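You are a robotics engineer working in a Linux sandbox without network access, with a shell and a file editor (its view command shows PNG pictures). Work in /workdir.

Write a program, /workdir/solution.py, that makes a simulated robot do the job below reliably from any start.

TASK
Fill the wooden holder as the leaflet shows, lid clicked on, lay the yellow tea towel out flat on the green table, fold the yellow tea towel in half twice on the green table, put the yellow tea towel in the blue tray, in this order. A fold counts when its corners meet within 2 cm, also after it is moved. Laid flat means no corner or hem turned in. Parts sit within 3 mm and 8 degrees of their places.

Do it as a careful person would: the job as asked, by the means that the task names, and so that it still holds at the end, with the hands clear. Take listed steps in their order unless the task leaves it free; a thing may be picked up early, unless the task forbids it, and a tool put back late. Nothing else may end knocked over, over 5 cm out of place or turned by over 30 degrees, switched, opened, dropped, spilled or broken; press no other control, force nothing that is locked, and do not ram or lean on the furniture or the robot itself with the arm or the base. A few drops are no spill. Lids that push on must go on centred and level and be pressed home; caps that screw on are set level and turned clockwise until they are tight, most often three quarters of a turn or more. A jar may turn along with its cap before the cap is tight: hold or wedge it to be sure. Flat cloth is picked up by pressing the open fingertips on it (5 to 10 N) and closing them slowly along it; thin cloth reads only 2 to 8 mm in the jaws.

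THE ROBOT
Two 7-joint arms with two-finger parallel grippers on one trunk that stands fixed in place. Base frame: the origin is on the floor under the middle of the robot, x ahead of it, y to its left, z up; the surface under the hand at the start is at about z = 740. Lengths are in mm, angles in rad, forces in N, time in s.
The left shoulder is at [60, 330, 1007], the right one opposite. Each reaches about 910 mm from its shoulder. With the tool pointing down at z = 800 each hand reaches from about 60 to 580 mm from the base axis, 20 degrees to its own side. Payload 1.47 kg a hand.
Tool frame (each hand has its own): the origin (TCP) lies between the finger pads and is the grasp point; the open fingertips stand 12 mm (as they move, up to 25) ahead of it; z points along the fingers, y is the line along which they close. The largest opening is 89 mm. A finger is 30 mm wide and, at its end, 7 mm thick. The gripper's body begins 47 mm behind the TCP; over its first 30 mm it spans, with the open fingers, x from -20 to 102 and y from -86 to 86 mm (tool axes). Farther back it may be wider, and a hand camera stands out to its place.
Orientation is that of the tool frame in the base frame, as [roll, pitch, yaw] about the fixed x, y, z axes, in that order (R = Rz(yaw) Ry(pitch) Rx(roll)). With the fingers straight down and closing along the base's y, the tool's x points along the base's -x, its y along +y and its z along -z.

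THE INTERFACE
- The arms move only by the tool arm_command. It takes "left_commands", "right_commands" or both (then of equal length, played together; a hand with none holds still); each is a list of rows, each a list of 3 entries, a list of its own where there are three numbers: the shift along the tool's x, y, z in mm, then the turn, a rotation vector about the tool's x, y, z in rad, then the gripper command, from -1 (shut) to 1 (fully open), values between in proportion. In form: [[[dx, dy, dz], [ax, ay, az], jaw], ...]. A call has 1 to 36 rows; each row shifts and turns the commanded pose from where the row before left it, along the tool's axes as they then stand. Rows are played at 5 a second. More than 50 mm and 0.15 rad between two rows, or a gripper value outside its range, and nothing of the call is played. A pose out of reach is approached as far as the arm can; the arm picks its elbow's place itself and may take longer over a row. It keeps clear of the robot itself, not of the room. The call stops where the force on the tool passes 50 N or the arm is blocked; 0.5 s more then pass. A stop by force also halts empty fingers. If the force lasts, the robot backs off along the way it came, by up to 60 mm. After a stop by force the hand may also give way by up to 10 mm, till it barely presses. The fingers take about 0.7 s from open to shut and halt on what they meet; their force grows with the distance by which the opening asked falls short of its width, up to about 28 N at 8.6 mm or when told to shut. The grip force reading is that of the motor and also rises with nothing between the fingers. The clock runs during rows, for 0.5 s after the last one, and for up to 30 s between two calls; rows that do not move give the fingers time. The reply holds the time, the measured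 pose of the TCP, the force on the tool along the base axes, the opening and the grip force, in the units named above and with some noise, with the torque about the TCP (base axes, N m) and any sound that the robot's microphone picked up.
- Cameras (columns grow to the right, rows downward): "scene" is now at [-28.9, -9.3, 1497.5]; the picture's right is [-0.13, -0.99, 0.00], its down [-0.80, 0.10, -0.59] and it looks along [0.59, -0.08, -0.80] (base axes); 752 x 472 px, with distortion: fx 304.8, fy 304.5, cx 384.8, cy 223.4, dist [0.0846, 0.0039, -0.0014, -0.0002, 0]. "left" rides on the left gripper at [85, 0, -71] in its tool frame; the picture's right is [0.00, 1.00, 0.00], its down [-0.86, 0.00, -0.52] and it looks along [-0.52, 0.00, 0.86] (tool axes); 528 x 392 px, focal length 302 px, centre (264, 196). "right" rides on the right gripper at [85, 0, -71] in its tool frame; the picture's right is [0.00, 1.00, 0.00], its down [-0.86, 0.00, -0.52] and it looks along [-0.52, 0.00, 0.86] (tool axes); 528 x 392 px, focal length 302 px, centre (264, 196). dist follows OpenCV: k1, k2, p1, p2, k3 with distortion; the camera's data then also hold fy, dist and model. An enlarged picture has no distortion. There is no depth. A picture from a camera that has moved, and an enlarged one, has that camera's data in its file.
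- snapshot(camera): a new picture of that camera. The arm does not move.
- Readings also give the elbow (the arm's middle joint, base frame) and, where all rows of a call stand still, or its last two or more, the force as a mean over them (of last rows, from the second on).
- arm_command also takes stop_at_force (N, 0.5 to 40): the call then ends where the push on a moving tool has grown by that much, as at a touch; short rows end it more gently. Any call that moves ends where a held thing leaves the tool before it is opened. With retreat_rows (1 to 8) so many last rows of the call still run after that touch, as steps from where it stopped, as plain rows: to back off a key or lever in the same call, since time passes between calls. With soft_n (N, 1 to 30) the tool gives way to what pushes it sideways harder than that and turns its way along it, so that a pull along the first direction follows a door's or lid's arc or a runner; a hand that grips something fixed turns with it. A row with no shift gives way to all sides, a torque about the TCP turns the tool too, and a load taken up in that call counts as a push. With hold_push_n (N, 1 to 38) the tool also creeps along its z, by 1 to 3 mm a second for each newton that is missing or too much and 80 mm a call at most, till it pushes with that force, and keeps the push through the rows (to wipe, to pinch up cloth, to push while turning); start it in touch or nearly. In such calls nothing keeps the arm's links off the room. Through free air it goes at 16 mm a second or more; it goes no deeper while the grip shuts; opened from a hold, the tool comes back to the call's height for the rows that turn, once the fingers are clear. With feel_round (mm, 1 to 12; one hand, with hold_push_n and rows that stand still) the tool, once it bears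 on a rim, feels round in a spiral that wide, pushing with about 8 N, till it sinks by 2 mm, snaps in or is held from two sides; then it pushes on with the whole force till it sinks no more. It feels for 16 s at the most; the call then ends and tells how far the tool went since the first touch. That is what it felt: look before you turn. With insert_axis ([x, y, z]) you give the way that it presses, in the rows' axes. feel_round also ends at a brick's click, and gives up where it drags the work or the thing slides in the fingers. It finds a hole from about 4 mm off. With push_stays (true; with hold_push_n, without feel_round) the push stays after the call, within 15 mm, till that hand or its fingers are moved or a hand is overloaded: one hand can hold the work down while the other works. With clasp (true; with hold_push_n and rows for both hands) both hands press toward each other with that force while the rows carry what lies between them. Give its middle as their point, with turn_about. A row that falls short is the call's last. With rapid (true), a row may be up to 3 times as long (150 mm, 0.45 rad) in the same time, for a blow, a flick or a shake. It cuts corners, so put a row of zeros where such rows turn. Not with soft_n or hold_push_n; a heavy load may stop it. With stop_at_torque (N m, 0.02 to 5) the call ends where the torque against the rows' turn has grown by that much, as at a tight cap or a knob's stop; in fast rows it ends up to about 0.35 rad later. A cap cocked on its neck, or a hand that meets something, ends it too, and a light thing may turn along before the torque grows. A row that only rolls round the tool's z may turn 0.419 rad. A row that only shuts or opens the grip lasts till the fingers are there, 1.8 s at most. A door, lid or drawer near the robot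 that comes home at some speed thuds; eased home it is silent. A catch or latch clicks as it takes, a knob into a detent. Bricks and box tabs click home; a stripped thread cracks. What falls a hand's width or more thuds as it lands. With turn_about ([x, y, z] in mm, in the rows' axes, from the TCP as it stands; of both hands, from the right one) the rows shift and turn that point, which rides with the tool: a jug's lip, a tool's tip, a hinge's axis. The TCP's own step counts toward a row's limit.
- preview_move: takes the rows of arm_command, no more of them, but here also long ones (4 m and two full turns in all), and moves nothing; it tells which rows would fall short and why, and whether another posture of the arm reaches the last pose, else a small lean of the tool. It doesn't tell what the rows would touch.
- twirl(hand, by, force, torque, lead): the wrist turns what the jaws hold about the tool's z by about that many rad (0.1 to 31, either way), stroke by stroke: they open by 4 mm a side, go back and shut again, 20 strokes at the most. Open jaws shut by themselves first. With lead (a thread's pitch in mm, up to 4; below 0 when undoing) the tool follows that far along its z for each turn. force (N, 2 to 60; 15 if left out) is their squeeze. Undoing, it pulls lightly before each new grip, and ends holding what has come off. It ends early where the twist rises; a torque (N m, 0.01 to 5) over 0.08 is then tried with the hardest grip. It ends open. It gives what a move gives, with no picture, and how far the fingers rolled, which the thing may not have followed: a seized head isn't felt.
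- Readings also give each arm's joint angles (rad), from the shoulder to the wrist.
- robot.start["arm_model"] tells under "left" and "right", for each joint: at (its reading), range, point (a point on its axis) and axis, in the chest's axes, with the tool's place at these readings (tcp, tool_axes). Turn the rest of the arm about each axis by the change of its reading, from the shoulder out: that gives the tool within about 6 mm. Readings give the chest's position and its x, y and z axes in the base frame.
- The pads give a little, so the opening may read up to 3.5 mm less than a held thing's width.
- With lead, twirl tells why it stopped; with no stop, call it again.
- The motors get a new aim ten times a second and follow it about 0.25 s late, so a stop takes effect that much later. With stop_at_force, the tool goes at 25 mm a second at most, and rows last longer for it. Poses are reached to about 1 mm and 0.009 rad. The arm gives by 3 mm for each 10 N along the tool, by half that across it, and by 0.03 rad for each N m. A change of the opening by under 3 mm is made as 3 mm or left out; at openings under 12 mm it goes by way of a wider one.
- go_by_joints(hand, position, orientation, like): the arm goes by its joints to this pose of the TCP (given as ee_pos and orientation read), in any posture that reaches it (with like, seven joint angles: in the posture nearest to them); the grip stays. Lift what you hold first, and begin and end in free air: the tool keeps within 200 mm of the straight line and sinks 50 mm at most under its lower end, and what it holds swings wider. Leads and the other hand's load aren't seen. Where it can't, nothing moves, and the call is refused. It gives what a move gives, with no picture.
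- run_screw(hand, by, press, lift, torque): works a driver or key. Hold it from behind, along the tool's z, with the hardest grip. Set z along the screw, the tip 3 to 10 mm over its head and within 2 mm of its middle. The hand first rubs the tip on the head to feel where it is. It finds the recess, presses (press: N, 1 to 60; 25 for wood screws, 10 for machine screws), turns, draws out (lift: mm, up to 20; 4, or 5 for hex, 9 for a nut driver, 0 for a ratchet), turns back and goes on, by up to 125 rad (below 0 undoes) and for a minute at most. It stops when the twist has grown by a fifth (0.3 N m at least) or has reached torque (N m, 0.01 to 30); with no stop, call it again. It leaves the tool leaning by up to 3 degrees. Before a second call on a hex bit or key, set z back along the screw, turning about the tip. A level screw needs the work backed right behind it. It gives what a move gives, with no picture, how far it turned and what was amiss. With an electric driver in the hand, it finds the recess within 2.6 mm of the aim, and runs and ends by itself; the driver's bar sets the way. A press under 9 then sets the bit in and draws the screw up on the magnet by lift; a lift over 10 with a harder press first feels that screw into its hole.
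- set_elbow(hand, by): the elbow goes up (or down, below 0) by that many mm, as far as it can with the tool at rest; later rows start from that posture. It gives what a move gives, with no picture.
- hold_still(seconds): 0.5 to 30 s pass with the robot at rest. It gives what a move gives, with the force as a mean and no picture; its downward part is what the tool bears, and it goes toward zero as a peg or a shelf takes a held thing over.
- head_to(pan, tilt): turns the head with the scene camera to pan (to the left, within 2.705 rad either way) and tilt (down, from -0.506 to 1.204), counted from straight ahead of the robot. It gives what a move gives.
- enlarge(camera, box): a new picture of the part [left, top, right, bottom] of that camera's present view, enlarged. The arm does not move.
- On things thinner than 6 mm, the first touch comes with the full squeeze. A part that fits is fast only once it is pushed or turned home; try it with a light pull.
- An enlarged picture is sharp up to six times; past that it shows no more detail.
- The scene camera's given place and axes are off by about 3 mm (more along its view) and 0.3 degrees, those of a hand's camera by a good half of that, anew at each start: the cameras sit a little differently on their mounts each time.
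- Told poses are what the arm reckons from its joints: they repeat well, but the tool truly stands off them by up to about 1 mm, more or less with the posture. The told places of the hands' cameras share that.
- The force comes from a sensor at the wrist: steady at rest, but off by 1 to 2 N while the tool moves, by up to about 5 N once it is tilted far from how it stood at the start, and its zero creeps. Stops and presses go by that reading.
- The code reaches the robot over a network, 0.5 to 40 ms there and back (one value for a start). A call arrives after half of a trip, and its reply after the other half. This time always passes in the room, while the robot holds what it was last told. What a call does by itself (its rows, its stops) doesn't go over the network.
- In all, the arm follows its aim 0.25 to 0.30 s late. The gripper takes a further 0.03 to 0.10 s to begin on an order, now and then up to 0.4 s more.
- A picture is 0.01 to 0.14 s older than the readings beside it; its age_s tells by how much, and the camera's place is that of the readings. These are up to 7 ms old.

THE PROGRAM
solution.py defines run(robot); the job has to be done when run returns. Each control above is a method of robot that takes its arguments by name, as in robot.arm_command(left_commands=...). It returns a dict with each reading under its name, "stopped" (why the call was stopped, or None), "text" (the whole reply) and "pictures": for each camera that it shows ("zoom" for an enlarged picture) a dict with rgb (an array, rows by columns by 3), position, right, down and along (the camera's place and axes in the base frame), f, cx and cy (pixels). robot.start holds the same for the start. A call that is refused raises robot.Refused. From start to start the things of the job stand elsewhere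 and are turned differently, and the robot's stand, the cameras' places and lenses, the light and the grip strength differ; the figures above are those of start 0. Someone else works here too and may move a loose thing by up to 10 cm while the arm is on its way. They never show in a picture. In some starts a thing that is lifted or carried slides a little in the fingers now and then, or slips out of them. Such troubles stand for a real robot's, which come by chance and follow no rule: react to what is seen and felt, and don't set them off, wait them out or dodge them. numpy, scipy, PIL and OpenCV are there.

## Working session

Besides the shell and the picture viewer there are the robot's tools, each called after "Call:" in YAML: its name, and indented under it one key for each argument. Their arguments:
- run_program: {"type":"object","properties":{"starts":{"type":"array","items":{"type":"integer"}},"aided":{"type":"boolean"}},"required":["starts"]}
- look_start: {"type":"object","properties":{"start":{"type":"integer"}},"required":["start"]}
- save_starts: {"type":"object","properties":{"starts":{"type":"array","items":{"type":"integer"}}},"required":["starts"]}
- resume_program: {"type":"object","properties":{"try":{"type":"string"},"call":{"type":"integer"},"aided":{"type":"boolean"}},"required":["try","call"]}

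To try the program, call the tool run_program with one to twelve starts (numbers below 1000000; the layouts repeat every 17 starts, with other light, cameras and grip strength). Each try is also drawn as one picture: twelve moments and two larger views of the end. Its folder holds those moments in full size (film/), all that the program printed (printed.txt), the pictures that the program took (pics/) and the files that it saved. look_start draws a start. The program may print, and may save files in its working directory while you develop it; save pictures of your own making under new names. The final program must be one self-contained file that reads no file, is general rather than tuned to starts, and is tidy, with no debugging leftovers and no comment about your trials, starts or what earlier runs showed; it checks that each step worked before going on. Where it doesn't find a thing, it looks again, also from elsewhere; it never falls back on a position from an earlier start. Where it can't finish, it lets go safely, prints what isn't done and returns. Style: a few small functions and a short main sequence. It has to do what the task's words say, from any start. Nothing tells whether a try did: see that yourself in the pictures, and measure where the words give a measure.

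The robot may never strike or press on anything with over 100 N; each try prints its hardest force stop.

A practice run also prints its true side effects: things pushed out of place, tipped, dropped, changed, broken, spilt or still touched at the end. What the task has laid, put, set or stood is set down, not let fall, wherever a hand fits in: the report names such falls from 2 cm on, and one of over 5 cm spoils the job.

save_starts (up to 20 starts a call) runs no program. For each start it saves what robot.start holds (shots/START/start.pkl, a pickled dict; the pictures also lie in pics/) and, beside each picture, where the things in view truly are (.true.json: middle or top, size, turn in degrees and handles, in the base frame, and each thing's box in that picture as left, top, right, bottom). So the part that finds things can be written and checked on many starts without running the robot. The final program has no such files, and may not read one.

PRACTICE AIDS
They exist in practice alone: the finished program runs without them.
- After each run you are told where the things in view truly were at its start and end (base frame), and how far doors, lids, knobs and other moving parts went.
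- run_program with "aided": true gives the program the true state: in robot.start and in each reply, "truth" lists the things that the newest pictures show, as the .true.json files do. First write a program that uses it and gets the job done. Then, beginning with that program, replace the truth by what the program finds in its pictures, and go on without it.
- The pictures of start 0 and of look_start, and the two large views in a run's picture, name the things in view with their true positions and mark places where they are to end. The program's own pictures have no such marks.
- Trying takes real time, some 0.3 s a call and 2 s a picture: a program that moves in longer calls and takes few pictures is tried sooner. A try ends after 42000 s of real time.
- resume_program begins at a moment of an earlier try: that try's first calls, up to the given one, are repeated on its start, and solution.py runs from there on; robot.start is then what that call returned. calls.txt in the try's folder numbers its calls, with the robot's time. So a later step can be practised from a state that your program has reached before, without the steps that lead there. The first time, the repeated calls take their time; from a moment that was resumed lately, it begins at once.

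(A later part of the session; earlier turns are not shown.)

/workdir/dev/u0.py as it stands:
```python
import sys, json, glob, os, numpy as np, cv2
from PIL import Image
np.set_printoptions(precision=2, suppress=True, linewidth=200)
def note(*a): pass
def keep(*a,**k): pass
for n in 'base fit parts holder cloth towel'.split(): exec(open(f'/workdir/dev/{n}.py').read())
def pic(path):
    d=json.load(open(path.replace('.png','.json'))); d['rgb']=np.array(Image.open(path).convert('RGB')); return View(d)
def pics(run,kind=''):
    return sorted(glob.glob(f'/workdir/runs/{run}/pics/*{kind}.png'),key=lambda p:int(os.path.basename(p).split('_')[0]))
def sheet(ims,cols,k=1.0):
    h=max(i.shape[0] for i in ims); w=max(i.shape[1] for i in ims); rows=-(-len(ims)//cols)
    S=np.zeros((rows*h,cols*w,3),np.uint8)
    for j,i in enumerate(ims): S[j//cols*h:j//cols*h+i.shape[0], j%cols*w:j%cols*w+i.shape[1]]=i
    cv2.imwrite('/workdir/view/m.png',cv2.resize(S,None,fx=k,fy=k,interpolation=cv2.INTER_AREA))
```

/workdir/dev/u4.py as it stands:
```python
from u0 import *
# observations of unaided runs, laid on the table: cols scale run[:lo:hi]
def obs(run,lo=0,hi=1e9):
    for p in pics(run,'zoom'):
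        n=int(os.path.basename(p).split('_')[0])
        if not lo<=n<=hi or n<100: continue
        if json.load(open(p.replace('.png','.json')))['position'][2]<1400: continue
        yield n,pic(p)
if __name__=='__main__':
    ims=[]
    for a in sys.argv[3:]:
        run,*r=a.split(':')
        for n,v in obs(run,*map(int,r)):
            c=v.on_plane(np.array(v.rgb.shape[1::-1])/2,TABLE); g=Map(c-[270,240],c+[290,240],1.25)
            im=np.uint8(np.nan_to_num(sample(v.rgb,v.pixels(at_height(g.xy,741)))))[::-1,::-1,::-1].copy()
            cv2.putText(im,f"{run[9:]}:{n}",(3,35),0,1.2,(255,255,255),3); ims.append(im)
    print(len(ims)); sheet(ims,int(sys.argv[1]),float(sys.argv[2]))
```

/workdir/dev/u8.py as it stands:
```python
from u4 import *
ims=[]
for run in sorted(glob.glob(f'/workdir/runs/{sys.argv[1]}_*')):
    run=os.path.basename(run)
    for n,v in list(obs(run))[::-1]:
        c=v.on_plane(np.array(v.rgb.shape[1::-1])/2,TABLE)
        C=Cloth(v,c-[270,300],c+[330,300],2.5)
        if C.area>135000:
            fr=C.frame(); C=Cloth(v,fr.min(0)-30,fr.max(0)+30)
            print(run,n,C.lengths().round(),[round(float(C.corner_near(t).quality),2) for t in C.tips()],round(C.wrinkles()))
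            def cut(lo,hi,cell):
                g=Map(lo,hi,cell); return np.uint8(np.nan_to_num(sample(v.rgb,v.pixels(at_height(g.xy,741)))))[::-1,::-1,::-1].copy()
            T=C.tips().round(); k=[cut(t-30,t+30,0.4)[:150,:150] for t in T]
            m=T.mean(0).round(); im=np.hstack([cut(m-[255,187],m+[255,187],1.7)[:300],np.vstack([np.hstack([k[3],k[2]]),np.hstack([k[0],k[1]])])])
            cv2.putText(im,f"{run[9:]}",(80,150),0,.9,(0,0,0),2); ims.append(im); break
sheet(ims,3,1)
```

Call:
run_program:
  starts: [204,205,206,207,208,209,210,211,212,213,214,215]

```text
start 204: the program ran to its end; ended at 1013 s after 534 calls; force stops 0; side effects: none; picture: runs/092_start204/film.png
truly, at the start (base frame, mm): wooden holder middle [677.0, 350.0, 769.0], turned 92.0 degrees; large pastry ring middle [560.0, 301.0, 748.0], turned 103.0 degrees; medium pastry ring middle [438.0, 254.0, 748.0], turned -90.0 degrees; small pastry ring middle [553.0, 500.0, 748.0], turned -46.0 degrees; tiny pastry ring middle [488.0, 334.0, 748.0], turned 146.0 degrees; round cake stamp middle [470.0, 419.0, 765.0], turned -35.0 degrees; square cake stamp middle [625.0, 127.0, 765.0], turned 79.0 degrees; triangular cake stamp middle [478.0, 477.0, 765.0], turned 80.0 degrees; oblong cake stamp middle [435.0, 347.0, 765.0], turned 64.0 degrees; dye pot middle [578.0, 381.0, 755.0], turned -71.0 degrees; dye pot lid middle [553.0, 166.0, 746.0], turned 74.0 degrees; yellow tea towel middle [661.0, -109.0, 762.0], its own corners [[556.0, -128.0, 741.0], [653.0, -205.0, 741.0], [801.0, -85.0, 741.0], [674.0, 2.0, 766.0]], 20% lying open; green table top [715.0, -50.0, 740.0], turned -90.0 degrees; tray top [600.0, -458.0, 744.0], turned -82.0 degrees
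truly, at the end (base frame, mm): wooden holder middle [677.0, 351.0, 769.0], turned 92.0 degrees; large pastry ring middle [679.0, 273.0, 766.0], turned 96.0 degrees; medium pastry ring middle [679.0, 273.0, 776.0], turned -84.0 degrees; small pastry ring middle [679.0, 272.0, 786.0], turned -65.0 degrees; tiny pastry ring middle [679.0, 273.0, 796.0], turned 140.0 degrees; round cake stamp middle [703.0, 334.0, 775.0], turned -46.0 degrees; square cake stamp middle [653.0, 332.0, 775.0], turned 92.0 degrees; triangular cake stamp middle [699.0, 385.0, 775.0], turned 91.0 degrees; oblong cake stamp middle [651.0, 384.0, 775.0], turned 91.0 degrees; dye pot middle [674.0, 438.0, 765.0], turned -75.0 degrees; dye pot lid middle [674.0, 438.0, 781.0], turned 101.0 degrees; yellow tea towel middle [601.0, -452.0, 748.0], its own corners [[482.0, -394.0, 754.0], [481.0, -399.0, 747.0], [481.0, -396.0, 746.0], [483.0, -401.0, 756.0]], 26% lying open; green table top [715.0, -50.0, 740.0], turned -90.0 degrees; tray top [600.0, -458.0, 744.0], turned -82.0 degrees; blue tray middle [600.0, -458.0, 752.0], turned -82.0 degrees
The holder is filled, and the towel lies folded in the tray.

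start 205: the program ran to its end; ended at 1961 s after 911 calls; force stops 0; side effects: none; picture: runs/092_start205/film.png
truly, at the start (base frame, mm): wooden holder middle [656.0, 262.0, 769.0], turned -85.0 degrees; large pastry ring middle [508.0, 341.0, 748.0], turned -175.0 degrees; medium pastry ring middle [394.0, 538.0, 748.0], turned 17.0 degrees; small pastry ring middle [486.0, 130.0, 748.0], turned 95.0 degrees; tiny pastry ring middle [547.0, 471.0, 748.0], turned 55.0 degrees; round cake stamp middle [461.0, 425.0, 765.0], turned 66.0 degrees; square cake stamp middle [559.0, 185.0, 765.0], turned 27.0 degrees; triangular cake stamp middle [427.0, 334.0, 765.0], turned -67.0 degrees; oblong cake stamp middle [418.0, 231.0, 765.0], turned 119.0 degrees; dye pot middle [356.0, 446.0, 755.0], turned 173.0 degrees; dye pot lid middle [505.0, 551.0, 746.0], turned 38.0 degrees; yellow tea towel middle [574.0, -35.0, 758.0], its own corners [[475.0, -40.0, 741.0], [525.0, -146.0, 755.0], [757.0, 0.0, 741.0], [674.0, 132.0, 743.0]], 32% lying open; tray top [617.0, -296.0, 744.0], turned -106.0 degrees; blue tray middle [617.0, -296.0, 752.0], turned -106.0 degrees
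truly, at the end (base frame, mm): wooden holder middle [656.0, 262.0, 769.0], turned -85.0 degrees; large pastry ring middle [648.0, 341.0, 766.0], turned -175.0 degrees; medium pastry ring middle [648.0, 340.0, 776.0], turned -12.0 degrees; small pastry ring middle [648.0, 339.0, 786.0], turned 122.0 degrees; tiny pastry ring middle [648.0, 340.0, 796.0], turned 39.0 degrees; round cake stamp middle [629.0, 277.0, 775.0], turned 59.0 degrees; square cake stamp middle [680.0, 283.0, 775.0], turned 5.0 degrees; triangular cake stamp middle [637.0, 226.0, 775.0], turned -85.0 degrees; oblong cake stamp middle [684.0, 231.0, 775.0], turned 95.0 degrees; dye pot middle [663.0, 176.0, 765.0], turned 156.0 degrees; dye pot lid middle [663.0, 176.0, 781.0], turned 17.0 degrees; yellow tea towel middle [506.0, -334.0, 749.0], its own corners [[394.0, -262.0, 749.0], [388.0, -274.0, 745.0], [394.0, -270.0, 745.0], [392.0, -271.0, 754.0]], 26% lying open; green table top [665.0, 0.0, 740.0], turned -90.0 degrees; tray top [512.0, -340.0, 744.0], turned -88.0 degrees; blue tray middle [512.0, -340.0, 752.0], turned -88.0 degrees
The holder is filled, and the towel lies folded in the tray.

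start 206: the program ran to its end; ended at 686 s after 381 calls; force stops 0; side effects: none; picture: runs/092_start206/film.png
truly, at the start (base frame, mm): wooden holder middle [687.0, 314.0, 769.0], turned -99.0 degrees; large pastry ring middle [475.0, 295.0, 748.0], turned 10.0 degrees; medium pastry ring middle [542.0, 523.0, 748.0], turned 18.0 degrees; small pastry ring middle [546.0, 115.0, 748.0], turned -160.0 degrees; tiny pastry ring middle [547.0, 214.0, 748.0], turned 79.0 degrees; round cake stamp middle [638.0, 472.0, 765.0], turned 109.0 degrees; square cake stamp middle [575.0, 409.0, 765.0], turned -58.0 degrees; triangular cake stamp middle [462.0, 562.0, 765.0], turned -26.0 degrees; oblong cake stamp middle [518.0, 374.0, 765.0], turned -89.0 degrees; dye pot middle [405.0, 73.0, 755.0], turned 179.0 degrees; dye pot lid middle [450.0, 388.0, 746.0], turned -165.0 degrees; yellow tea towel middle [530.0, -25.0, 760.0], its own corners [[450.0, -92.0, 741.0], [601.0, -119.0, 745.0], [663.0, 38.0, 741.0], [505.0, 100.0, 741.0]], 25% lying open; green table top [715.0, 0.0, 740.0], turned -90.0 degrees; tray top [595.0, -363.0, 744.0], turned -114.0 degrees; blue tray middle [595.0, -363.0, 752.0], turned -114.0 degrees
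truly, at the end (base frame, mm): wooden holder middle [687.0, 314.0, 769.0], turned -99.0 degrees; large pastry ring middle [698.0, 391.0, 766.0], turned 19.0 degrees; medium pastry ring middle [698.0, 391.0, 776.0], turned 0.0 degrees; small pastry ring middle [699.0, 391.0, 786.0], turned -56.0 degrees; tiny pastry ring middle [698.0, 391.0, 796.0], turned 98.0 degrees; round cake stamp middle [664.0, 336.0, 775.0], turned 81.0 degrees; square cake stamp middle [714.0, 329.0, 775.0], turned -99.0 degrees; triangular cake stamp middle [659.0, 284.0, 775.0], turned -98.0 degrees; oblong cake stamp middle [706.0, 277.0, 775.0], turned -99.0 degrees; dye pot middle [672.0, 228.0, 765.0], turned -154.0 degrees; dye pot lid middle [672.0, 228.0, 781.0], turned 178.0 degrees; yellow tea towel middle [600.0, -362.0, 748.0], its own corners [[528.0, -248.0, 747.0], [529.0, -252.0, 748.0], [530.0, -256.0, 759.0], [530.0, -249.0, 745.0]], 26% lying open; green table top [715.0, 0.0, 740.0], turned -90.0 degrees; tray top [595.0, -363.0, 744.0], turned -114.0 degrees
The holder is filled, and the towel lies folded in the tray.

start 207: the program ran to its end; ended at 1775 s after 833 calls; force stops 0; side effects: none; picture: runs/092_start207/film.png
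truly, at the start (base frame, mm): wooden holder middle [616.0, 383.0, 769.0], turned -87.0 degrees; large pastry ring middle [535.0, 178.0, 748.0], turned 67.0 degrees; medium pastry ring middle [455.0, 448.0, 748.0], turned 98.0 degrees; small pastry ring middle [446.0, 348.0, 748.0], turned -110.0 degrees; tiny pastry ring middle [418.0, 45.0, 748.0], turned -39.0 degrees; round cake stamp middle [366.0, 176.0, 765.0], turned 137.0 degrees; square cake stamp middle [359.0, 238.0, 765.0], turned -94.0 degrees; triangular cake stamp middle [361.0, 501.0, 765.0], turned 8.0 degrees; oblong cake stamp middle [356.0, 353.0, 765.0], turned 80.0 degrees; dye pot middle [342.0, 431.0, 755.0], turned -58.0 degrees; dye pot lid middle [287.0, 270.0, 746.0], turned -104.0 degrees; yellow tea towel middle [490.0, -31.0, 759.0], its own corners [[401.0, -83.0, 741.0], [493.0, -152.0, 749.0], [631.0, 34.0, 741.0], [475.0, 99.0, 741.0]], 27% lying open; green table top [615.0, -50.0, 740.0], turned -90.0 degrees; tray top [488.0, -502.0, 744.0], turned -84.0 degrees; holder leaflet middle [810.0, 294.0, 873.0], turned -83.0 degrees
truly, at the end (base frame, mm): wooden holder middle [616.0, 383.0, 769.0], turned -87.0 degrees; large pastry ring middle [612.0, 461.0, 766.0], turned 98.0 degrees; medium pastry ring middle [612.0, 461.0, 776.0], turned 95.0 degrees; small pastry ring middle [613.0, 461.0, 786.0], turned -99.0 degrees; tiny pastry ring middle [612.0, 461.0, 796.0], turned 13.0 degrees; round cake stamp middle [591.0, 401.0, 775.0], turned 166.0 degrees; square cake stamp middle [641.0, 402.0, 775.0], turned -87.0 degrees; triangular cake stamp middle [594.0, 349.0, 775.0], turned -88.0 degrees; oblong cake stamp middle [643.0, 350.0, 775.0], turned 92.0 degrees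; dye pot middle [620.0, 296.0, 765.0], turned -77.0 degrees; dye pot lid middle [620.0, 296.0, 781.0], turned -88.0 degrees; yellow tea towel middle [491.0, -493.0, 748.0], its own corners [[374.0, -428.0, 748.0], [374.0, -434.0, 755.0], [376.0, -435.0, 756.0], [377.0, -433.0, 745.0]], 26% lying open; green table top [615.0, -50.0, 740.0], turned -90.0 degrees; tray top [488.0, -502.0, 744.0], turned -84.0 degrees; blue tray middle [488.0, -502.0, 752.0], turned -84.0 degrees
The holder is filled, and the towel lies folded in the tray.

start 208: the program ran to its end; ended at 1028 s after 518 calls; force stops 0; side effects: none; picture: runs/092_start208/film.png
truly, at the start (base frame, mm): wooden holder middle [765.0, 327.0, 769.0], turned -93.0 degrees; large pastry ring middle [594.0, 322.0, 748.0], turned -74.0 degrees; medium pastry ring middle [524.0, 179.0, 748.0], turned -94.0 degrees; small pastry ring middle [561.0, 510.0, 748.0], turned 23.0 degrees; tiny pastry ring middle [485.0, 248.0, 748.0], turned 26.0 degrees; round cake stamp middle [583.0, 433.0, 765.0], turned 172.0 degrees; square cake stamp middle [667.0, 309.0, 765.0], turned -38.0 degrees; triangular cake stamp middle [490.0, 520.0, 765.0], turned 100.0 degrees; oblong cake stamp middle [728.0, 510.0, 765.0], turned -168.0 degrees; dye pot middle [591.0, 163.0, 755.0], turned 86.0 degrees; dye pot lid middle [473.0, 441.0, 746.0], turned 11.0 degrees; yellow tea towel middle [622.0, -20.0, 759.0], its own corners [[523.0, -49.0, 741.0], [606.0, -118.0, 741.0], [767.0, 27.0, 741.0], [594.0, 87.0, 741.0]], 26% lying open; green table top [765.0, 0.0, 740.0], turned -90.0 degrees; tray top [620.0, -292.0, 744.0], turned -108.0 degrees
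truly, at the end (base frame, mm): wooden holder middle [765.0, 327.0, 769.0], turned -92.0 degrees; large pastry ring middle [767.0, 405.0, 766.0], turned -71.0 degrees; medium pastry ring middle [767.0, 405.0, 776.0], turned -70.0 degrees; small pastry ring middle [767.0, 405.0, 786.0], turned 10.0 degrees; tiny pastry ring middle [767.0, 405.0, 796.0], turned 42.0 degrees; round cake stamp middle [741.0, 345.0, 775.0], turned 165.0 degrees; square cake stamp middle [790.0, 344.0, 775.0], turned -3.0 degrees; triangular cake stamp middle [734.0, 299.0, 775.0], turned 27.0 degrees; oblong cake stamp middle [788.0, 293.0, 775.0], turned 88.0 degrees; dye pot middle [760.0, 240.0, 765.0], turned 101.0 degrees; dye pot lid middle [760.0, 240.0, 781.0], turned -6.0 degrees; yellow tea towel middle [596.0, -329.0, 748.0], its own corners [[501.0, -241.0, 757.0], [504.0, -242.0, 745.0], [498.0, -236.0, 747.0], [500.0, -237.0, 748.0]], 26% lying open; green table top [765.0, 0.0, 740.0], turned -90.0 degrees; tray top [598.0, -330.0, 744.0], turned -101.0 degrees
The holder is filled, and the towel lies folded in the tray.

start 209: the program ran to its end; ended at 7915 s after 3250 calls; force stops 0; side effects: none; picture: runs/092_start209/film.png
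truly, at the start (base frame, mm): wooden holder middle [706.0, 273.0, 769.0], turned 99.0 degrees; large pastry ring middle [527.0, 387.0, 748.0], turned 176.0 degrees; medium pastry ring middle [651.0, 471.0, 748.0], turned 173.0 degrees; small pastry ring middle [582.0, 307.0, 748.0], turned -101.0 degrees; tiny pastry ring middle [450.0, 218.0, 748.0], turned 157.0 degrees; round cake stamp middle [514.0, 96.0, 765.0], turned -100.0 degrees; square cake stamp middle [575.0, 144.0, 765.0], turned 46.0 degrees; triangular cake stamp middle [581.0, 561.0, 765.0], turned 177.0 degrees; oblong cake stamp middle [516.0, 255.0, 765.0], turned -97.0 degrees; dye pot middle [493.0, 537.0, 755.0], turned 156.0 degrees; dye pot lid middle [469.0, 466.0, 746.0], turned -72.0 degrees; yellow tea towel middle [628.0, -57.0, 761.0], its own corners [[529.0, -99.0, 741.0], [639.0, -159.0, 757.0], [762.0, 2.0, 741.0], [639.0, 66.0, 741.0]], 24% lying open; green table top [765.0, 0.0, 740.0], turned -90.0 degrees; tray top [744.0, -426.0, 744.0], turned -87.0 degrees
truly, at the end (base frame, mm): wooden holder middle [700.0, 273.0, 769.0], turned 97.0 degrees; large pastry ring middle [709.0, 196.0, 766.0], turned 155.0 degrees; medium pastry ring middle [708.0, 196.0, 776.0], turned 144.0 degrees; small pastry ring middle [709.0, 195.0, 786.0], turned -112.0 degrees; tiny pastry ring middle [709.0, 196.0, 796.0], turned 157.0 degrees; round cake stamp middle [727.0, 258.0, 775.0], turned -67.0 degrees; square cake stamp middle [676.0, 252.0, 775.0], turned 97.0 degrees; triangular cake stamp middle [719.0, 310.0, 775.0], turned 97.0 degrees; oblong cake stamp middle [670.0, 304.0, 775.0], turned -83.0 degrees; dye pot middle [689.0, 359.0, 765.0], turned 131.0 degrees; dye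 pot lid middle [689.0, 359.0, 781.0], turned -85.0 degrees; yellow tea towel middle [544.0, -54.0, 726.0], its own corners [[757.0, -215.0, 741.0], [753.0, 97.0, 751.0], [417.0, 106.0, 629.0], [418.0, -207.0, 627.0]], 77% lying open; green table top [765.0, 0.0, 740.0], turned -90.0 degrees; tray top [744.0, -426.0, 744.0], turned -87.0 degrees
Stopped, as the towel does not lie flat. Not done: lay the towel out flat, fold it once, fold it again, put it in the tray

start 210: the program ran to its end; ended at 998 s after 508 calls; force stops 0; side effects: none; picture: runs/092_start210/film.png
truly, at the start (base frame, mm): wooden holder middle [591.0, 251.0, 769.0], turned 79.0 degrees; large pastry ring middle [430.0, 303.0, 748.0], turned -78.0 degrees; medium pastry ring middle [523.0, 474.0, 748.0], turned -172.0 degrees; small pastry ring middle [358.0, 222.0, 748.0], turned -178.0 degrees; tiny pastry ring middle [348.0, 100.0, 748.0], turned 161.0 degrees; round cake stamp middle [417.0, 371.0, 765.0], turned -101.0 degrees; square cake stamp middle [365.0, 152.0, 765.0], turned -107.0 degrees; triangular cake stamp middle [339.0, 298.0, 765.0], turned -110.0 degrees; oblong cake stamp middle [417.0, 153.0, 765.0], turned -70.0 degrees; dye pot middle [321.0, 424.0, 755.0], turned -70.0 degrees; dye pot lid middle [290.0, 217.0, 746.0], turned 85.0 degrees; yellow tea towel middle [443.0, -94.0, 760.0], its own corners [[332.0, -105.0, 741.0], [401.0, -201.0, 741.0], [599.0, -102.0, 741.0], [473.0, 30.0, 741.0]], 29% lying open; green table top [615.0, -50.0, 740.0], turned -90.0 degrees; tray top [600.0, -350.0, 744.0], turned -115.0 degrees; holder leaflet middle [809.0, 316.0, 873.0], turned -93.0 degrees; blue tray middle [600.0, -350.0, 752.0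], turned -115.0 degrees
truly, at the end (base frame, mm): wooden holder middle [591.0, 251.0, 769.0], turned 79.0 degrees; large pastry ring middle [576.0, 174.0, 766.0], turned -62.0 degrees; medium pastry ring middle [577.0, 174.0, 776.0], turned 153.0 degrees; small pastry ring middle [577.0, 174.0, 786.0], turned -175.0 degrees; tiny pastry ring middle [576.0, 175.0, 796.0], turned -138.0 degrees; round cake stamp middle [612.0, 229.0, 775.0], turned -114.0 degrees; square cake stamp middle [563.0, 238.0, 775.0], turned -101.0 degrees; triangular cake stamp middle [626.0, 276.0, 775.0], turned -161.0 degrees; oblong cake stamp middle [572.0, 290.0, 775.0], turned -101.0 degrees; dye pot middle [606.0, 337.0, 765.0], turned -101.0 degrees; dye pot lid middle [606.0, 337.0, 781.0], turned 100.0 degrees; yellow tea towel middle [581.0, -386.0, 748.0], its own corners [[502.0, -277.0, 748.0], [502.0, -281.0, 746.0], [506.0, -279.0, 745.0], [495.0, -289.0, 754.0]], 26% lying open; green table top [615.0, -50.0, 740.0], turned -90.0 degrees; tray top [575.0, -385.0, 744.0], turned -110.0 degrees; blue tray middle [575.0, -385.0, 752.0], turned -110.0 degrees
The holder is filled, and the towel lies folded in the tray.

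start 211: the program ran to its end; ended at 957 s after 491 calls; force stops 0; side effects: none; picture: runs/092_start211/film.png
truly, at the start (base frame, mm): wooden holder middle [655.0, 288.0, 769.0], turned -87.0 degrees; large pastry ring middle [518.0, 339.0, 748.0], turned -12.0 degrees; medium pastry ring middle [620.0, 485.0, 748.0], turned -125.0 degrees; small pastry ring middle [537.0, 260.0, 748.0], turned 1.0 degrees; tiny pastry ring middle [466.0, 82.0, 748.0], turned -48.0 degrees; round cake stamp middle [461.0, 535.0, 765.0], turned 40.0 degrees; square cake stamp middle [398.0, 301.0, 765.0], turned 178.0 degrees; triangular cake stamp middle [429.0, 451.0, 765.0], turned 13.0 degrees; oblong cake stamp middle [399.0, 365.0, 765.0], turned 41.0 degrees; dye pot middle [366.0, 153.0, 755.0], turned 34.0 degrees; dye pot lid middle [506.0, 171.0, 746.0], turned -120.0 degrees; yellow tea towel middle [587.0, -55.0, 759.0], its own corners [[485.0, -65.0, 741.0], [556.0, -154.0, 770.0], [728.0, -47.0, 741.0], [652.0, 78.0, 741.0]], 26% lying open; green table top [665.0, 0.0, 740.0], turned -90.0 degrees; tray top [534.0, -362.0, 744.0], turned -99.0 degrees; blue tray middle [534.0, -362.0, 752.0], turned -99.0 degrees
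truly, at the end (base frame, mm): wooden holder middle [655.0, 288.0, 769.0], turned -87.0 degrees; large pastry ring middle [651.0, 367.0, 766.0], turned -10.0 degrees; medium pastry ring middle [651.0, 367.0, 776.0], turned -137.0 degrees; small pastry ring middle [651.0, 366.0, 786.0], turned 13.0 degrees; tiny pastry ring middle [651.0, 366.0, 796.0], turned -11.0 degrees; round cake stamp middle [629.0, 305.0, 775.0], turned 16.0 degrees; square cake stamp middle [680.0, 307.0, 775.0], turned -177.0 degrees; triangular cake stamp middle [628.0, 257.0, 775.0], turned 33.0 degrees; oblong cake stamp middle [682.0, 256.0, 775.0], turned 93.0 degrees; dye pot middle [659.0, 202.0, 765.0], turned 82.0 degrees; dye pot lid middle [659.0, 202.0, 781.0], turned -98.0 degrees; yellow tea towel middle [542.0, -358.0, 748.0], its own corners [[442.0, -274.0, 753.0], [446.0, -271.0, 745.0], [441.0, -267.0, 747.0], [443.0, -271.0, 748.0]], 26% lying open; green table top [665.0, 0.0, 740.0], turned -90.0 degrees; tray top [534.0, -362.0, 744.0], turned -99.0 degrees; blue tray middle [534.0, -362.0, 752.0], turned -99.0 degrees
The holder is filled, and the towel lies folded in the tray.

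start 212: the program ran to its end; ended at 1021 s after 514 calls; force stops 0; side effects: none; picture: runs/092_start212/film.png
truly, at the start (base frame, mm): wooden holder middle [565.0, 370.0, 769.0], turned -90.0 degrees; large pastry ring middle [379.0, 270.0, 748.0], turned 50.0 degrees; medium pastry ring middle [356.0, 401.0, 748.0], turned -91.0 degrees; small pastry ring middle [365.0, 555.0, 748.0], turned -169.0 degrees; tiny pastry ring middle [476.0, 176.0, 748.0], turned 175.0 degrees; round cake stamp middle [469.0, 481.0, 765.0], turned 125.0 degrees; square cake stamp middle [653.0, 382.0, 765.0], turned 33.0 degrees; triangular cake stamp middle [412.0, 473.0, 765.0], turned 47.0 degrees; oblong cake stamp middle [474.0, 260.0, 765.0], turned 93.0 degrees; dye pot middle [347.0, 135.0, 755.0], turned 138.0 degrees; dye pot lid middle [292.0, 378.0, 746.0], turned -77.0 degrees; yellow tea towel middle [497.0, 26.0, 760.0], its own corners [[402.0, -21.0, 741.0], [492.0, -75.0, 741.0], [636.0, 60.0, 741.0], [470.0, 130.0, 741.0]], 26% lying open; green table top [615.0, 0.0, 740.0], turned -90.0 degrees; tray top [496.0, -304.0, 744.0], turned -82.0 degrees; blue tray middle [496.0, -304.0, 752.0], turned -82.0 degrees
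truly, at the end (base frame, mm): wooden holder middle [565.0, 370.0, 769.0], turned -90.0 degrees; large pastry ring middle [564.0, 448.0, 766.0], turned 73.0 degrees; medium pastry ring middle [565.0, 449.0, 776.0], turned -90.0 degrees; small pastry ring middle [565.0, 448.0, 786.0], turned 166.0 degrees; tiny pastry ring middle [565.0, 448.0, 796.0], turned -134.0 degrees; round cake stamp middle [540.0, 388.0, 775.0], turned 104.0 degrees; square cake stamp middle [589.0, 389.0, 775.0], turned 0.0 degrees; triangular cake stamp middle [536.0, 340.0, 775.0], turned 31.0 degrees; oblong cake stamp middle [591.0, 336.0, 775.0], turned 90.0 degrees; dye pot middle [566.0, 283.0, 765.0], turned 171.0 degrees; dye pot lid middle [566.0, 283.0, 781.0], turned -89.0 degrees; yellow tea towel middle [488.0, -304.0, 748.0], its own corners [[369.0, -252.0, 754.0], [371.0, -249.0, 745.0], [367.0, -247.0, 746.0], [370.0, -251.0, 748.0]], 26% lying open; green table top [615.0, 0.0, 740.0], turned -90.0 degrees; tray top [489.0, -310.0, 744.0], turned -81.0 degrees; blue tray middle [489.0, -310.0, 752.0], turned -81.0 degrees
The holder is filled, and the towel lies folded in the tray.

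start 213: the program ran to its end; ended at 883 s after 467 calls; force stops 0; side effects: none; picture: runs/092_start213/film.png
truly, at the start (base frame, mm): wooden holder middle [761.0, 284.0, 769.0], turned -91.0 degrees; large pastry ring middle [627.0, 208.0, 748.0], turned -57.0 degrees; medium pastry ring middle [519.0, 405.0, 748.0], turned 91.0 degrees; small pastry ring middle [566.0, 86.0, 748.0], turned 103.0 degrees; tiny pastry ring middle [548.0, 252.0, 748.0], turned 161.0 degrees; round cake stamp middle [507.0, 479.0, 765.0], turned -123.0 degrees; square cake stamp middle [448.0, 356.0, 765.0], turned 57.0 degrees; triangular cake stamp middle [667.0, 336.0, 765.0], turned -136.0 degrees; oblong cake stamp middle [586.0, 393.0, 765.0], turned 99.0 degrees; dye pot middle [662.0, 474.0, 755.0], turned -25.0 degrees; dye pot lid middle [487.0, 265.0, 746.0], turned -109.0 degrees; yellow tea towel middle [717.0, -80.0, 760.0], its own corners [[635.0, -123.0, 741.0], [722.0, -200.0, 752.0], [864.0, -25.0, 741.0], [720.0, 72.0, 741.0]], 28% lying open; green table top [765.0, -50.0, 740.0], turned -90.0 degrees; tray top [605.0, -466.0, 744.0], turned -91.0 degrees
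truly, at the end (base frame, mm): wooden holder middle [761.0, 284.0, 769.0], turned -91.0 degrees; large pastry ring middle [762.0, 362.0, 766.0], turned -43.0 degrees; medium pastry ring middle [762.0, 362.0, 776.0], turned 84.0 degrees; small pastry ring middle [763.0, 362.0, 786.0], turned 131.0 degrees; tiny pastry ring middle [763.0, 363.0, 796.0], turned 173.0 degrees; round cake stamp middle [736.0, 303.0, 775.0], turned -143.0 degrees; square cake stamp middle [787.0, 301.0, 775.0], turned 88.0 degrees; triangular cake stamp middle [738.0, 251.0, 775.0], turned -91.0 degrees; oblong cake stamp middle [785.0, 249.0, 775.0], turned 89.0 degrees; dye pot middle [758.0, 198.0, 765.0], turned -38.0 degrees; dye pot lid middle [758.0, 198.0, 781.0], turned -102.0 degrees; yellow tea towel middle [611.0, -459.0, 748.0], its own corners [[500.0, -388.0, 751.0], [501.0, -393.0, 745.0], [497.0, -391.0, 747.0], [501.0, -380.0, 751.0]], 25% lying open; green table top [765.0, -50.0, 740.0], turned -90.0 degrees; tray top [605.0, -466.0, 744.0], turned -91.0 degrees; blue tray middle [605.0, -466.0, 752.0], turned -91.0 degrees
The holder is filled, and the towel lies folded in the tray.

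start 214: the program ran to its end; ended at 729 s after 399 calls; force stops 0; side effects: none; picture: runs/092_start214/film.png
truly, at the start (base frame, mm): wooden holder middle [767.0, 304.0, 769.0], turned -89.0 degrees; large pastry ring middle [685.0, 87.0, 748.0], turned -65.0 degrees; medium pastry ring middle [553.0, 75.0, 748.0], turned 56.0 degrees; small pastry ring middle [632.0, 283.0, 748.0], turned -10.0 degrees; tiny pastry ring middle [460.0, 15.0, 748.0], turned -58.0 degrees; round cake stamp middle [613.0, 360.0, 765.0], turned -69.0 degrees; square cake stamp middle [530.0, 313.0, 765.0], turned 70.0 degrees; triangular cake stamp middle [457.0, 381.0, 765.0], turned 121.0 degrees; oblong cake stamp middle [526.0, 242.0, 765.0], turned -163.0 degrees; dye pot middle [459.0, 300.0, 755.0], turned -99.0 degrees; dye pot lid middle [606.0, 428.0, 746.0], turned 74.0 degrees; yellow tea towel middle [652.0, -125.0, 760.0], its own corners [[578.0, -207.0, 741.0], [672.0, -239.0, 741.0], [771.0, -30.0, 741.0], [622.0, 39.0, 741.0]], 30% lying open; green table top [765.0, -100.0, 740.0], turned -90.0 degrees; tray top [668.0, -534.0, 744.0], turned -95.0 degrees
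truly, at the end (base frame, mm): wooden holder middle [767.0, 304.0, 769.0], turned -89.0 degrees; large pastry ring middle [764.0, 382.0, 766.0], turned -6.0 degrees; medium pastry ring middle [764.0, 382.0, 776.0], turned 87.0 degrees; small pastry ring middle [764.0, 382.0, 786.0], turned -2.0 degrees; tiny pastry ring middle [765.0, 382.0, 796.0], turned -14.0 degrees; round cake stamp middle [740.0, 321.0, 775.0], turned -70.0 degrees; square cake stamp middle [792.0, 323.0, 775.0], turned 92.0 degrees; triangular cake stamp middle [739.0, 266.0, 775.0], turned 151.0 degrees; oblong cake stamp middle [792.0, 271.0, 775.0], turned -89.0 degrees; dye pot middle [768.0, 217.0, 765.0], turned -98.0 degrees; dye pot lid middle [768.0, 217.0, 781.0], turned 65.0 degrees; yellow tea towel middle [666.0, -531.0, 748.0], its own corners [[565.0, -450.0, 745.0], [563.0, -458.0, 759.0], [560.0, -448.0, 748.0], [561.0, -447.0, 747.0]], 26% lying open; green table top [765.0, -100.0, 740.0], turned -90.0 degrees; tray top [668.0, -534.0, 744.0], turned -95.0 degrees
The holder is filled, and the towel lies folded in the tray.

start 215: the program ran to its end; ended at 1017 s after 526 calls; force stops 0; side effects: none; picture: runs/092_start215/film.png
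truly, at the start (base frame, mm): wooden holder middle [720.0, 318.0, 769.0], turned -78.0 degrees; large pastry ring middle [523.0, 335.0, 748.0], turned -78.0 degrees; medium pastry ring middle [511.0, 421.0, 748.0], turned -74.0 degrees; small pastry ring middle [603.0, 367.0, 748.0], turned 146.0 degrees; tiny pastry ring middle [589.0, 32.0, 748.0], turned 135.0 degrees; round cake stamp middle [654.0, 122.0, 765.0], turned -144.0 degrees; square cake stamp middle [604.0, 137.0, 765.0], turned -117.0 degrees; triangular cake stamp middle [597.0, 278.0, 765.0], turned -71.0 degrees; oblong cake stamp middle [520.0, 85.0, 765.0], turned 120.0 degrees; dye pot middle [592.0, 456.0, 755.0], turned 144.0 degrees; dye pot lid middle [514.0, 254.0, 746.0], turned 62.0 degrees; yellow tea towel middle [620.0, -151.0, 759.0], its own corners [[512.0, -153.0, 741.0], [609.0, -230.0, 763.0], [768.0, -154.0, 742.0], [682.0, -29.0, 741.0]], 26% lying open; green table top [765.0, -100.0, 740.0], turned -90.0 degrees; tray top [702.0, -488.0, 744.0], turned -71.0 degrees
truly, at the end (base frame, mm): wooden holder middle [719.0, 318.0, 769.0], turned -78.0 degrees; large pastry ring middle [702.0, 394.0, 766.0], turned -73.0 degrees; medium pastry ring middle [702.0, 395.0, 776.0], turned -80.0 degrees; small pastry ring middle [703.0, 394.0, 786.0], turned 148.0 degrees; tiny pastry ring middle [703.0, 393.0, 796.0], turned 171.0 degrees; round cake stamp middle [691.0, 330.0, 775.0], turned -112.0 degrees; square cake stamp middle [739.0, 341.0, 775.0], turned -77.0 degrees; triangular cake stamp middle [704.0, 281.0, 775.0], turned -78.0 degrees; oblong cake stamp middle [751.0, 290.0, 775.0], turned 102.0 degrees; dye pot middle [737.0, 233.0, 765.0], turned 143.0 degrees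; dye pot lid middle [737.0, 233.0, 781.0], turned 84.0 degrees; yellow tea towel middle [710.0, -483.0, 748.0], its own corners [[585.0, -451.0, 750.0], [582.0, -458.0, 745.0], [578.0, -454.0, 746.0], [581.0, -451.0, 747.0]], 26% lying open; green table top [765.0, -100.0, 740.0], turned -90.0 degrees; tray top [702.0, -488.0, 744.0], turned -71.0 degrees
The holder is filled, and the towel lies folded in the tray.
```

```bash
cd /workdir/dev; cmp final2.py ../solution.py && echo same; python3 u6.py 092 q 2>&1 | cut -c1-220; python3 u4.py 15 0.29 092_start209
```

```text
same
    092_start204 540 Q [226. 154. 224. 162.] [0.66, 0.75, 0.7, 0.39] 0 [0.97 0.57 0.48 0.21 0.03]
092_start204 ..........FHtQjjj
    092_start205 616 h [316. 232. 312. 215.] [0.12, 0.3, 0.63, 0.53] 9 [ 2.25 -0.95  0.79  0.86  0.  ]
    092_start205 928 q [226. 152. 220. 154.] [0.69, 0.63, 0.72, 0.05] 0 [2.68 1.97 2.09 0.04 2.33]
092_start205 ..................Fhhh..........FHtqjj
    092_start206 394 Q [228. 154. 224. 153.] [0.55, 0.63, 0.75, 0.68] 0 [0.58 0.15 0.66 0.18 0.  ]
092_start206 ....FHttQjj
    092_start207 489 h [324. 226. 307. 212.] [0.08, 0.74, 0.74, 0.25] 83 [ 2.   -1.97  1.83  0.52  0.2 ]
    092_start207 734 h [332. 222. 308. 206.] [0.05, 0.59, 0.75, 0.21] 262 [ 2.85 -1.79  2.45  0.88  0.  ]
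092_start207 ......f..Fhh..........Fhh..FH.Qjj
    092_start208 535 Q [226. 154. 223. 159.] [0.74, 0.7, 0.7, 0.6] 0 [0.53 0.21 0.54 0.25 0.  ]
092_start208 ...........FHtQjj
    092_start209 826 Q [227. 156. 225. 158.] [0.63, 0.58, 0.76, 0.6] 8 [0.48 0.19 0.64 0.25 0.  ]
092_start209 .............FHtQQ...............Ff..Ff...Ff..Ff..Ff..Ff..Ff..Fff.F...Fff.F...Fff.F...Fff.Ffff.F...Ff..Ff..Ff..Ff..Ff..Ff..Ff..Ff..Fff.Ff..Fff.F...Fff.Ff..
    092_start210 522 Q [225. 145. 226. 151.] [0.67, 0.67, 0.2, 0.5] 0 [ 1.87 -0.24  0.64  0.13  0.  ]
092_start210 ..........fFHtQj.
    092_start211 507 Q [227. 150. 226. 155.] [0.75, 0.49, 0.7, 0.58] 0 [0.51 0.27 0.64 0.54 0.  ]
092_start211 .......f.FHtQjj
    092_start212 529 Q [227. 154. 226. 157.] [0.68, 0.73, 0.83, 0.76] 0 [0.49 0.11 0.4  0.22 0.  ]
092_start212 .......f..FHtQjj
    092_start213 481 Q [226. 150. 223. 154.] [0.61, 0.62, 0.8, 0.34] 0 [1.22 0.31 0.56 0.18 0.17]
092_start213 ........FFHtQjj
    092_start214 411 Q [226. 156. 225. 159.] [0.58, 0.65, 0.79, 0.62] 0 [0.48 0.05 0.6  0.37 0.  ]
092_start214 .....FFHtQjj
    092_start215 541 Q [226. 148. 222. 148.] [0.73, 0.62, 0.44, 0.61] 0 [0.85 0.4  0.56 0.27 0.  ]
092_start215 ..........FHtQjj
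155
```

View /workdir/view/m.png

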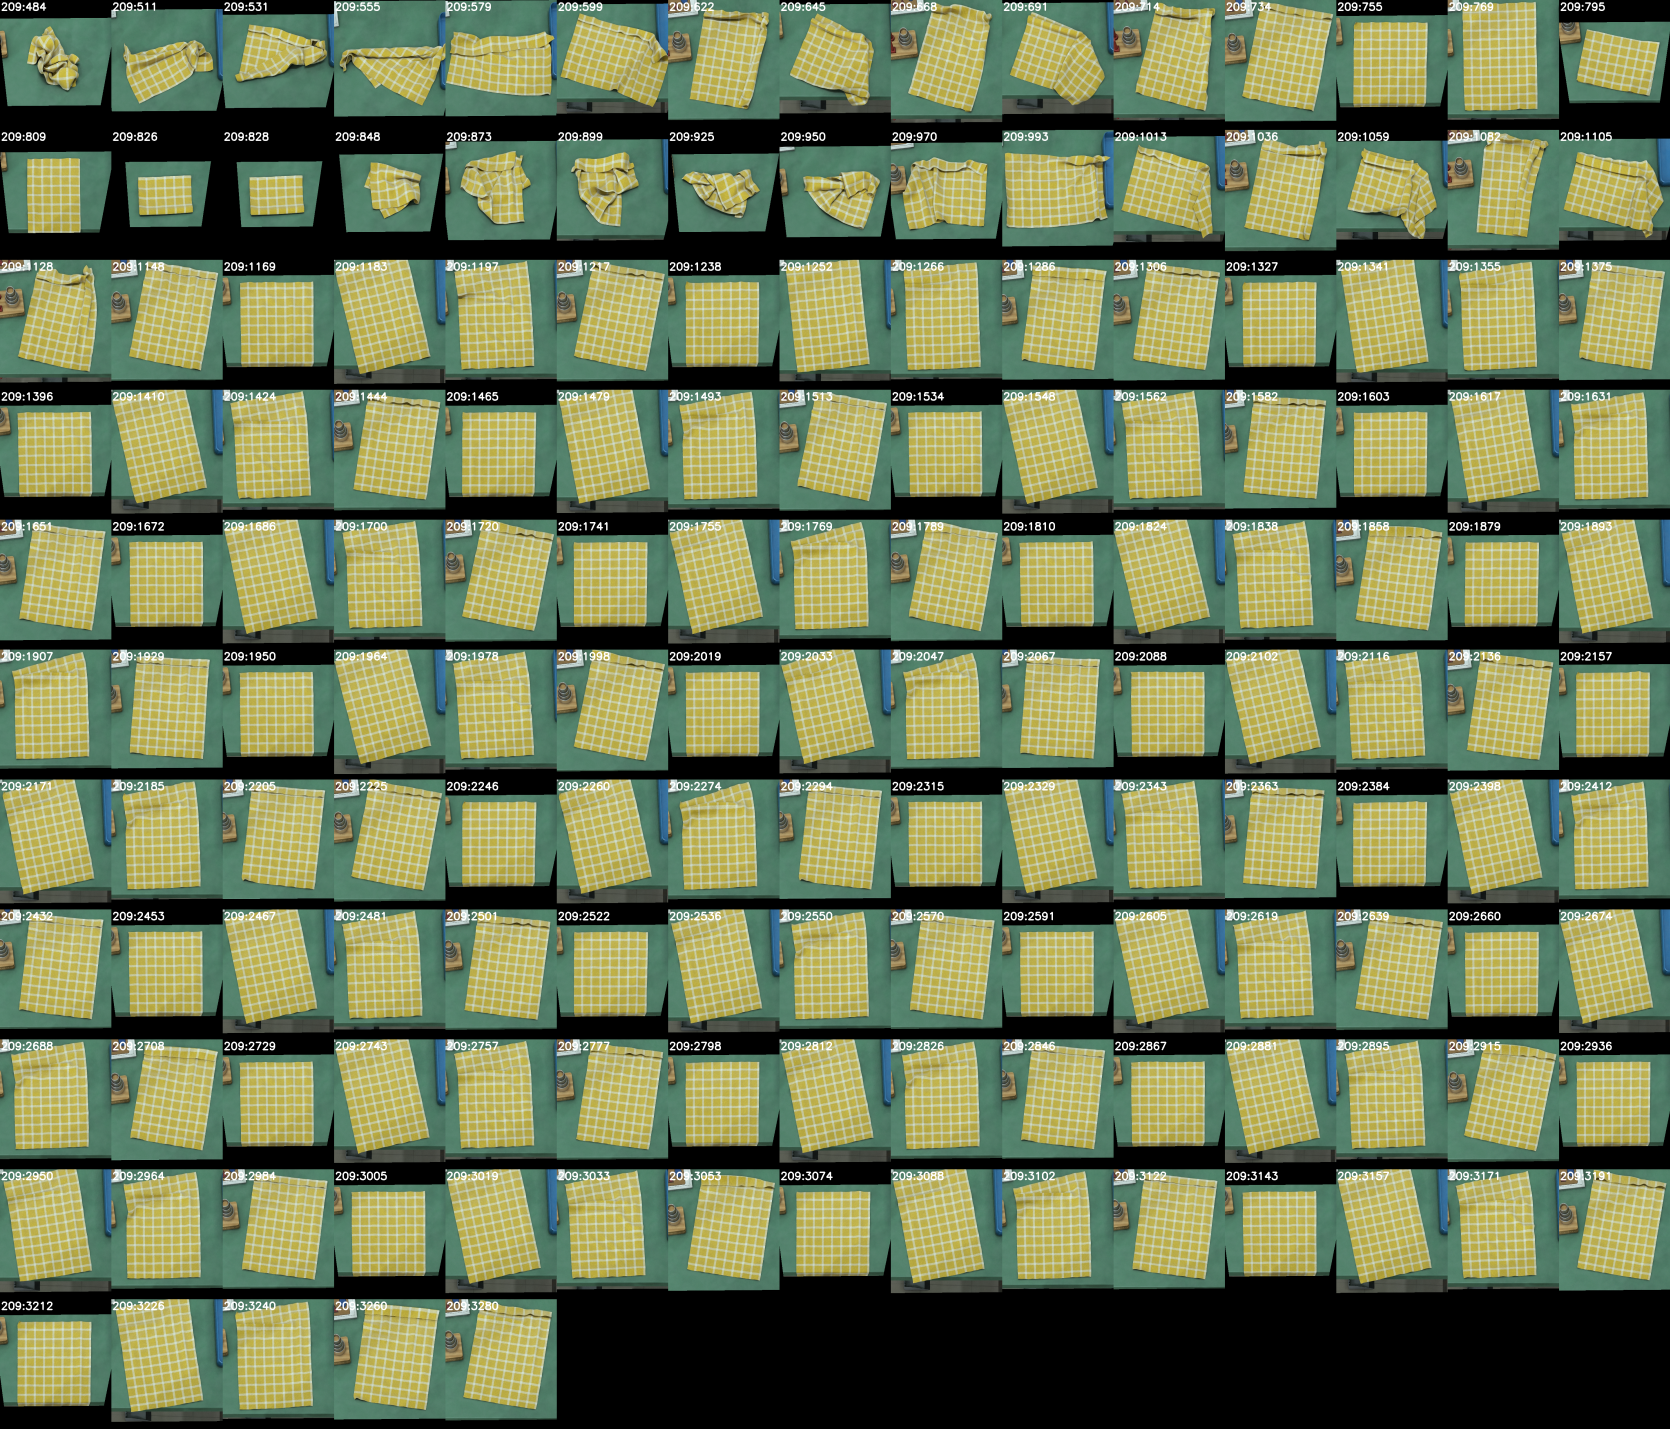

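```bash
cd /workdir && cmp solution.py dev/final2.py && echo same && wc -l solution.py && python3 -c "import ast;ast.parse(open('solution.py').read());print('ok')" && grep -nE "open\(|pickle|truth|np\.load|imwrite|\.save\(" solution.py; cd dev && python3 u8.py 092; ls /workdir/runs | tail -14
```

```text
same
1950 solution.py
ok
1231:    def is_open(self, front):
1704:            if not cloth.is_open(self.front + 5):
092_start204 482 [308. 456. 313. 453.] [0.72, 0.61, 0.53, 0.46] 0
092_start205 871 [308. 449. 309. 451.] [0.74, 0.69, 0.52, 0.42] 0
092_start206 325 [314. 462. 313. 461.] [0.73, 0.78, 0.28, 0.46] 0
092_start207 789 [309. 446. 304. 450.] [0.67, 0.69, 0.41, 0.41] 5
092_start208 477 [314. 458. 310. 454.] [0.71, 0.69, 0.32, 0.53] 0
092_start209 3240 [312. 447. 309. 419.] [0.61, 0.66, 0.49, 0.36] 330
092_start210 464 [308. 443. 307. 443.] [0.71, 0.59, 0.65, 0.54] 0
092_start211 449 [311. 457. 310. 456.] [0.62, 0.64, 0.51, 0.66] 0
092_start212 471 [309. 454. 308. 455.] [0.62, 0.56, 0.49, 0.53] 0
092_start213 423 [315. 444. 311. 451.] [0.67, 0.63, 0.56, 0.24] 0
092_start214 353 [315. 457. 316. 452.] [0.69, 0.73, 0.55, 0.56] 0
092_start215 483 [309. 448. 310. 450.] [0.67, 0.69, 0.55, 0.45] 2
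091_start202
091_start203
092_start204
092_start205
092_start206
092_start207
092_start208
092_start209
092_start210
092_start211
092_start212
092_start213
092_start214
092_start215
```

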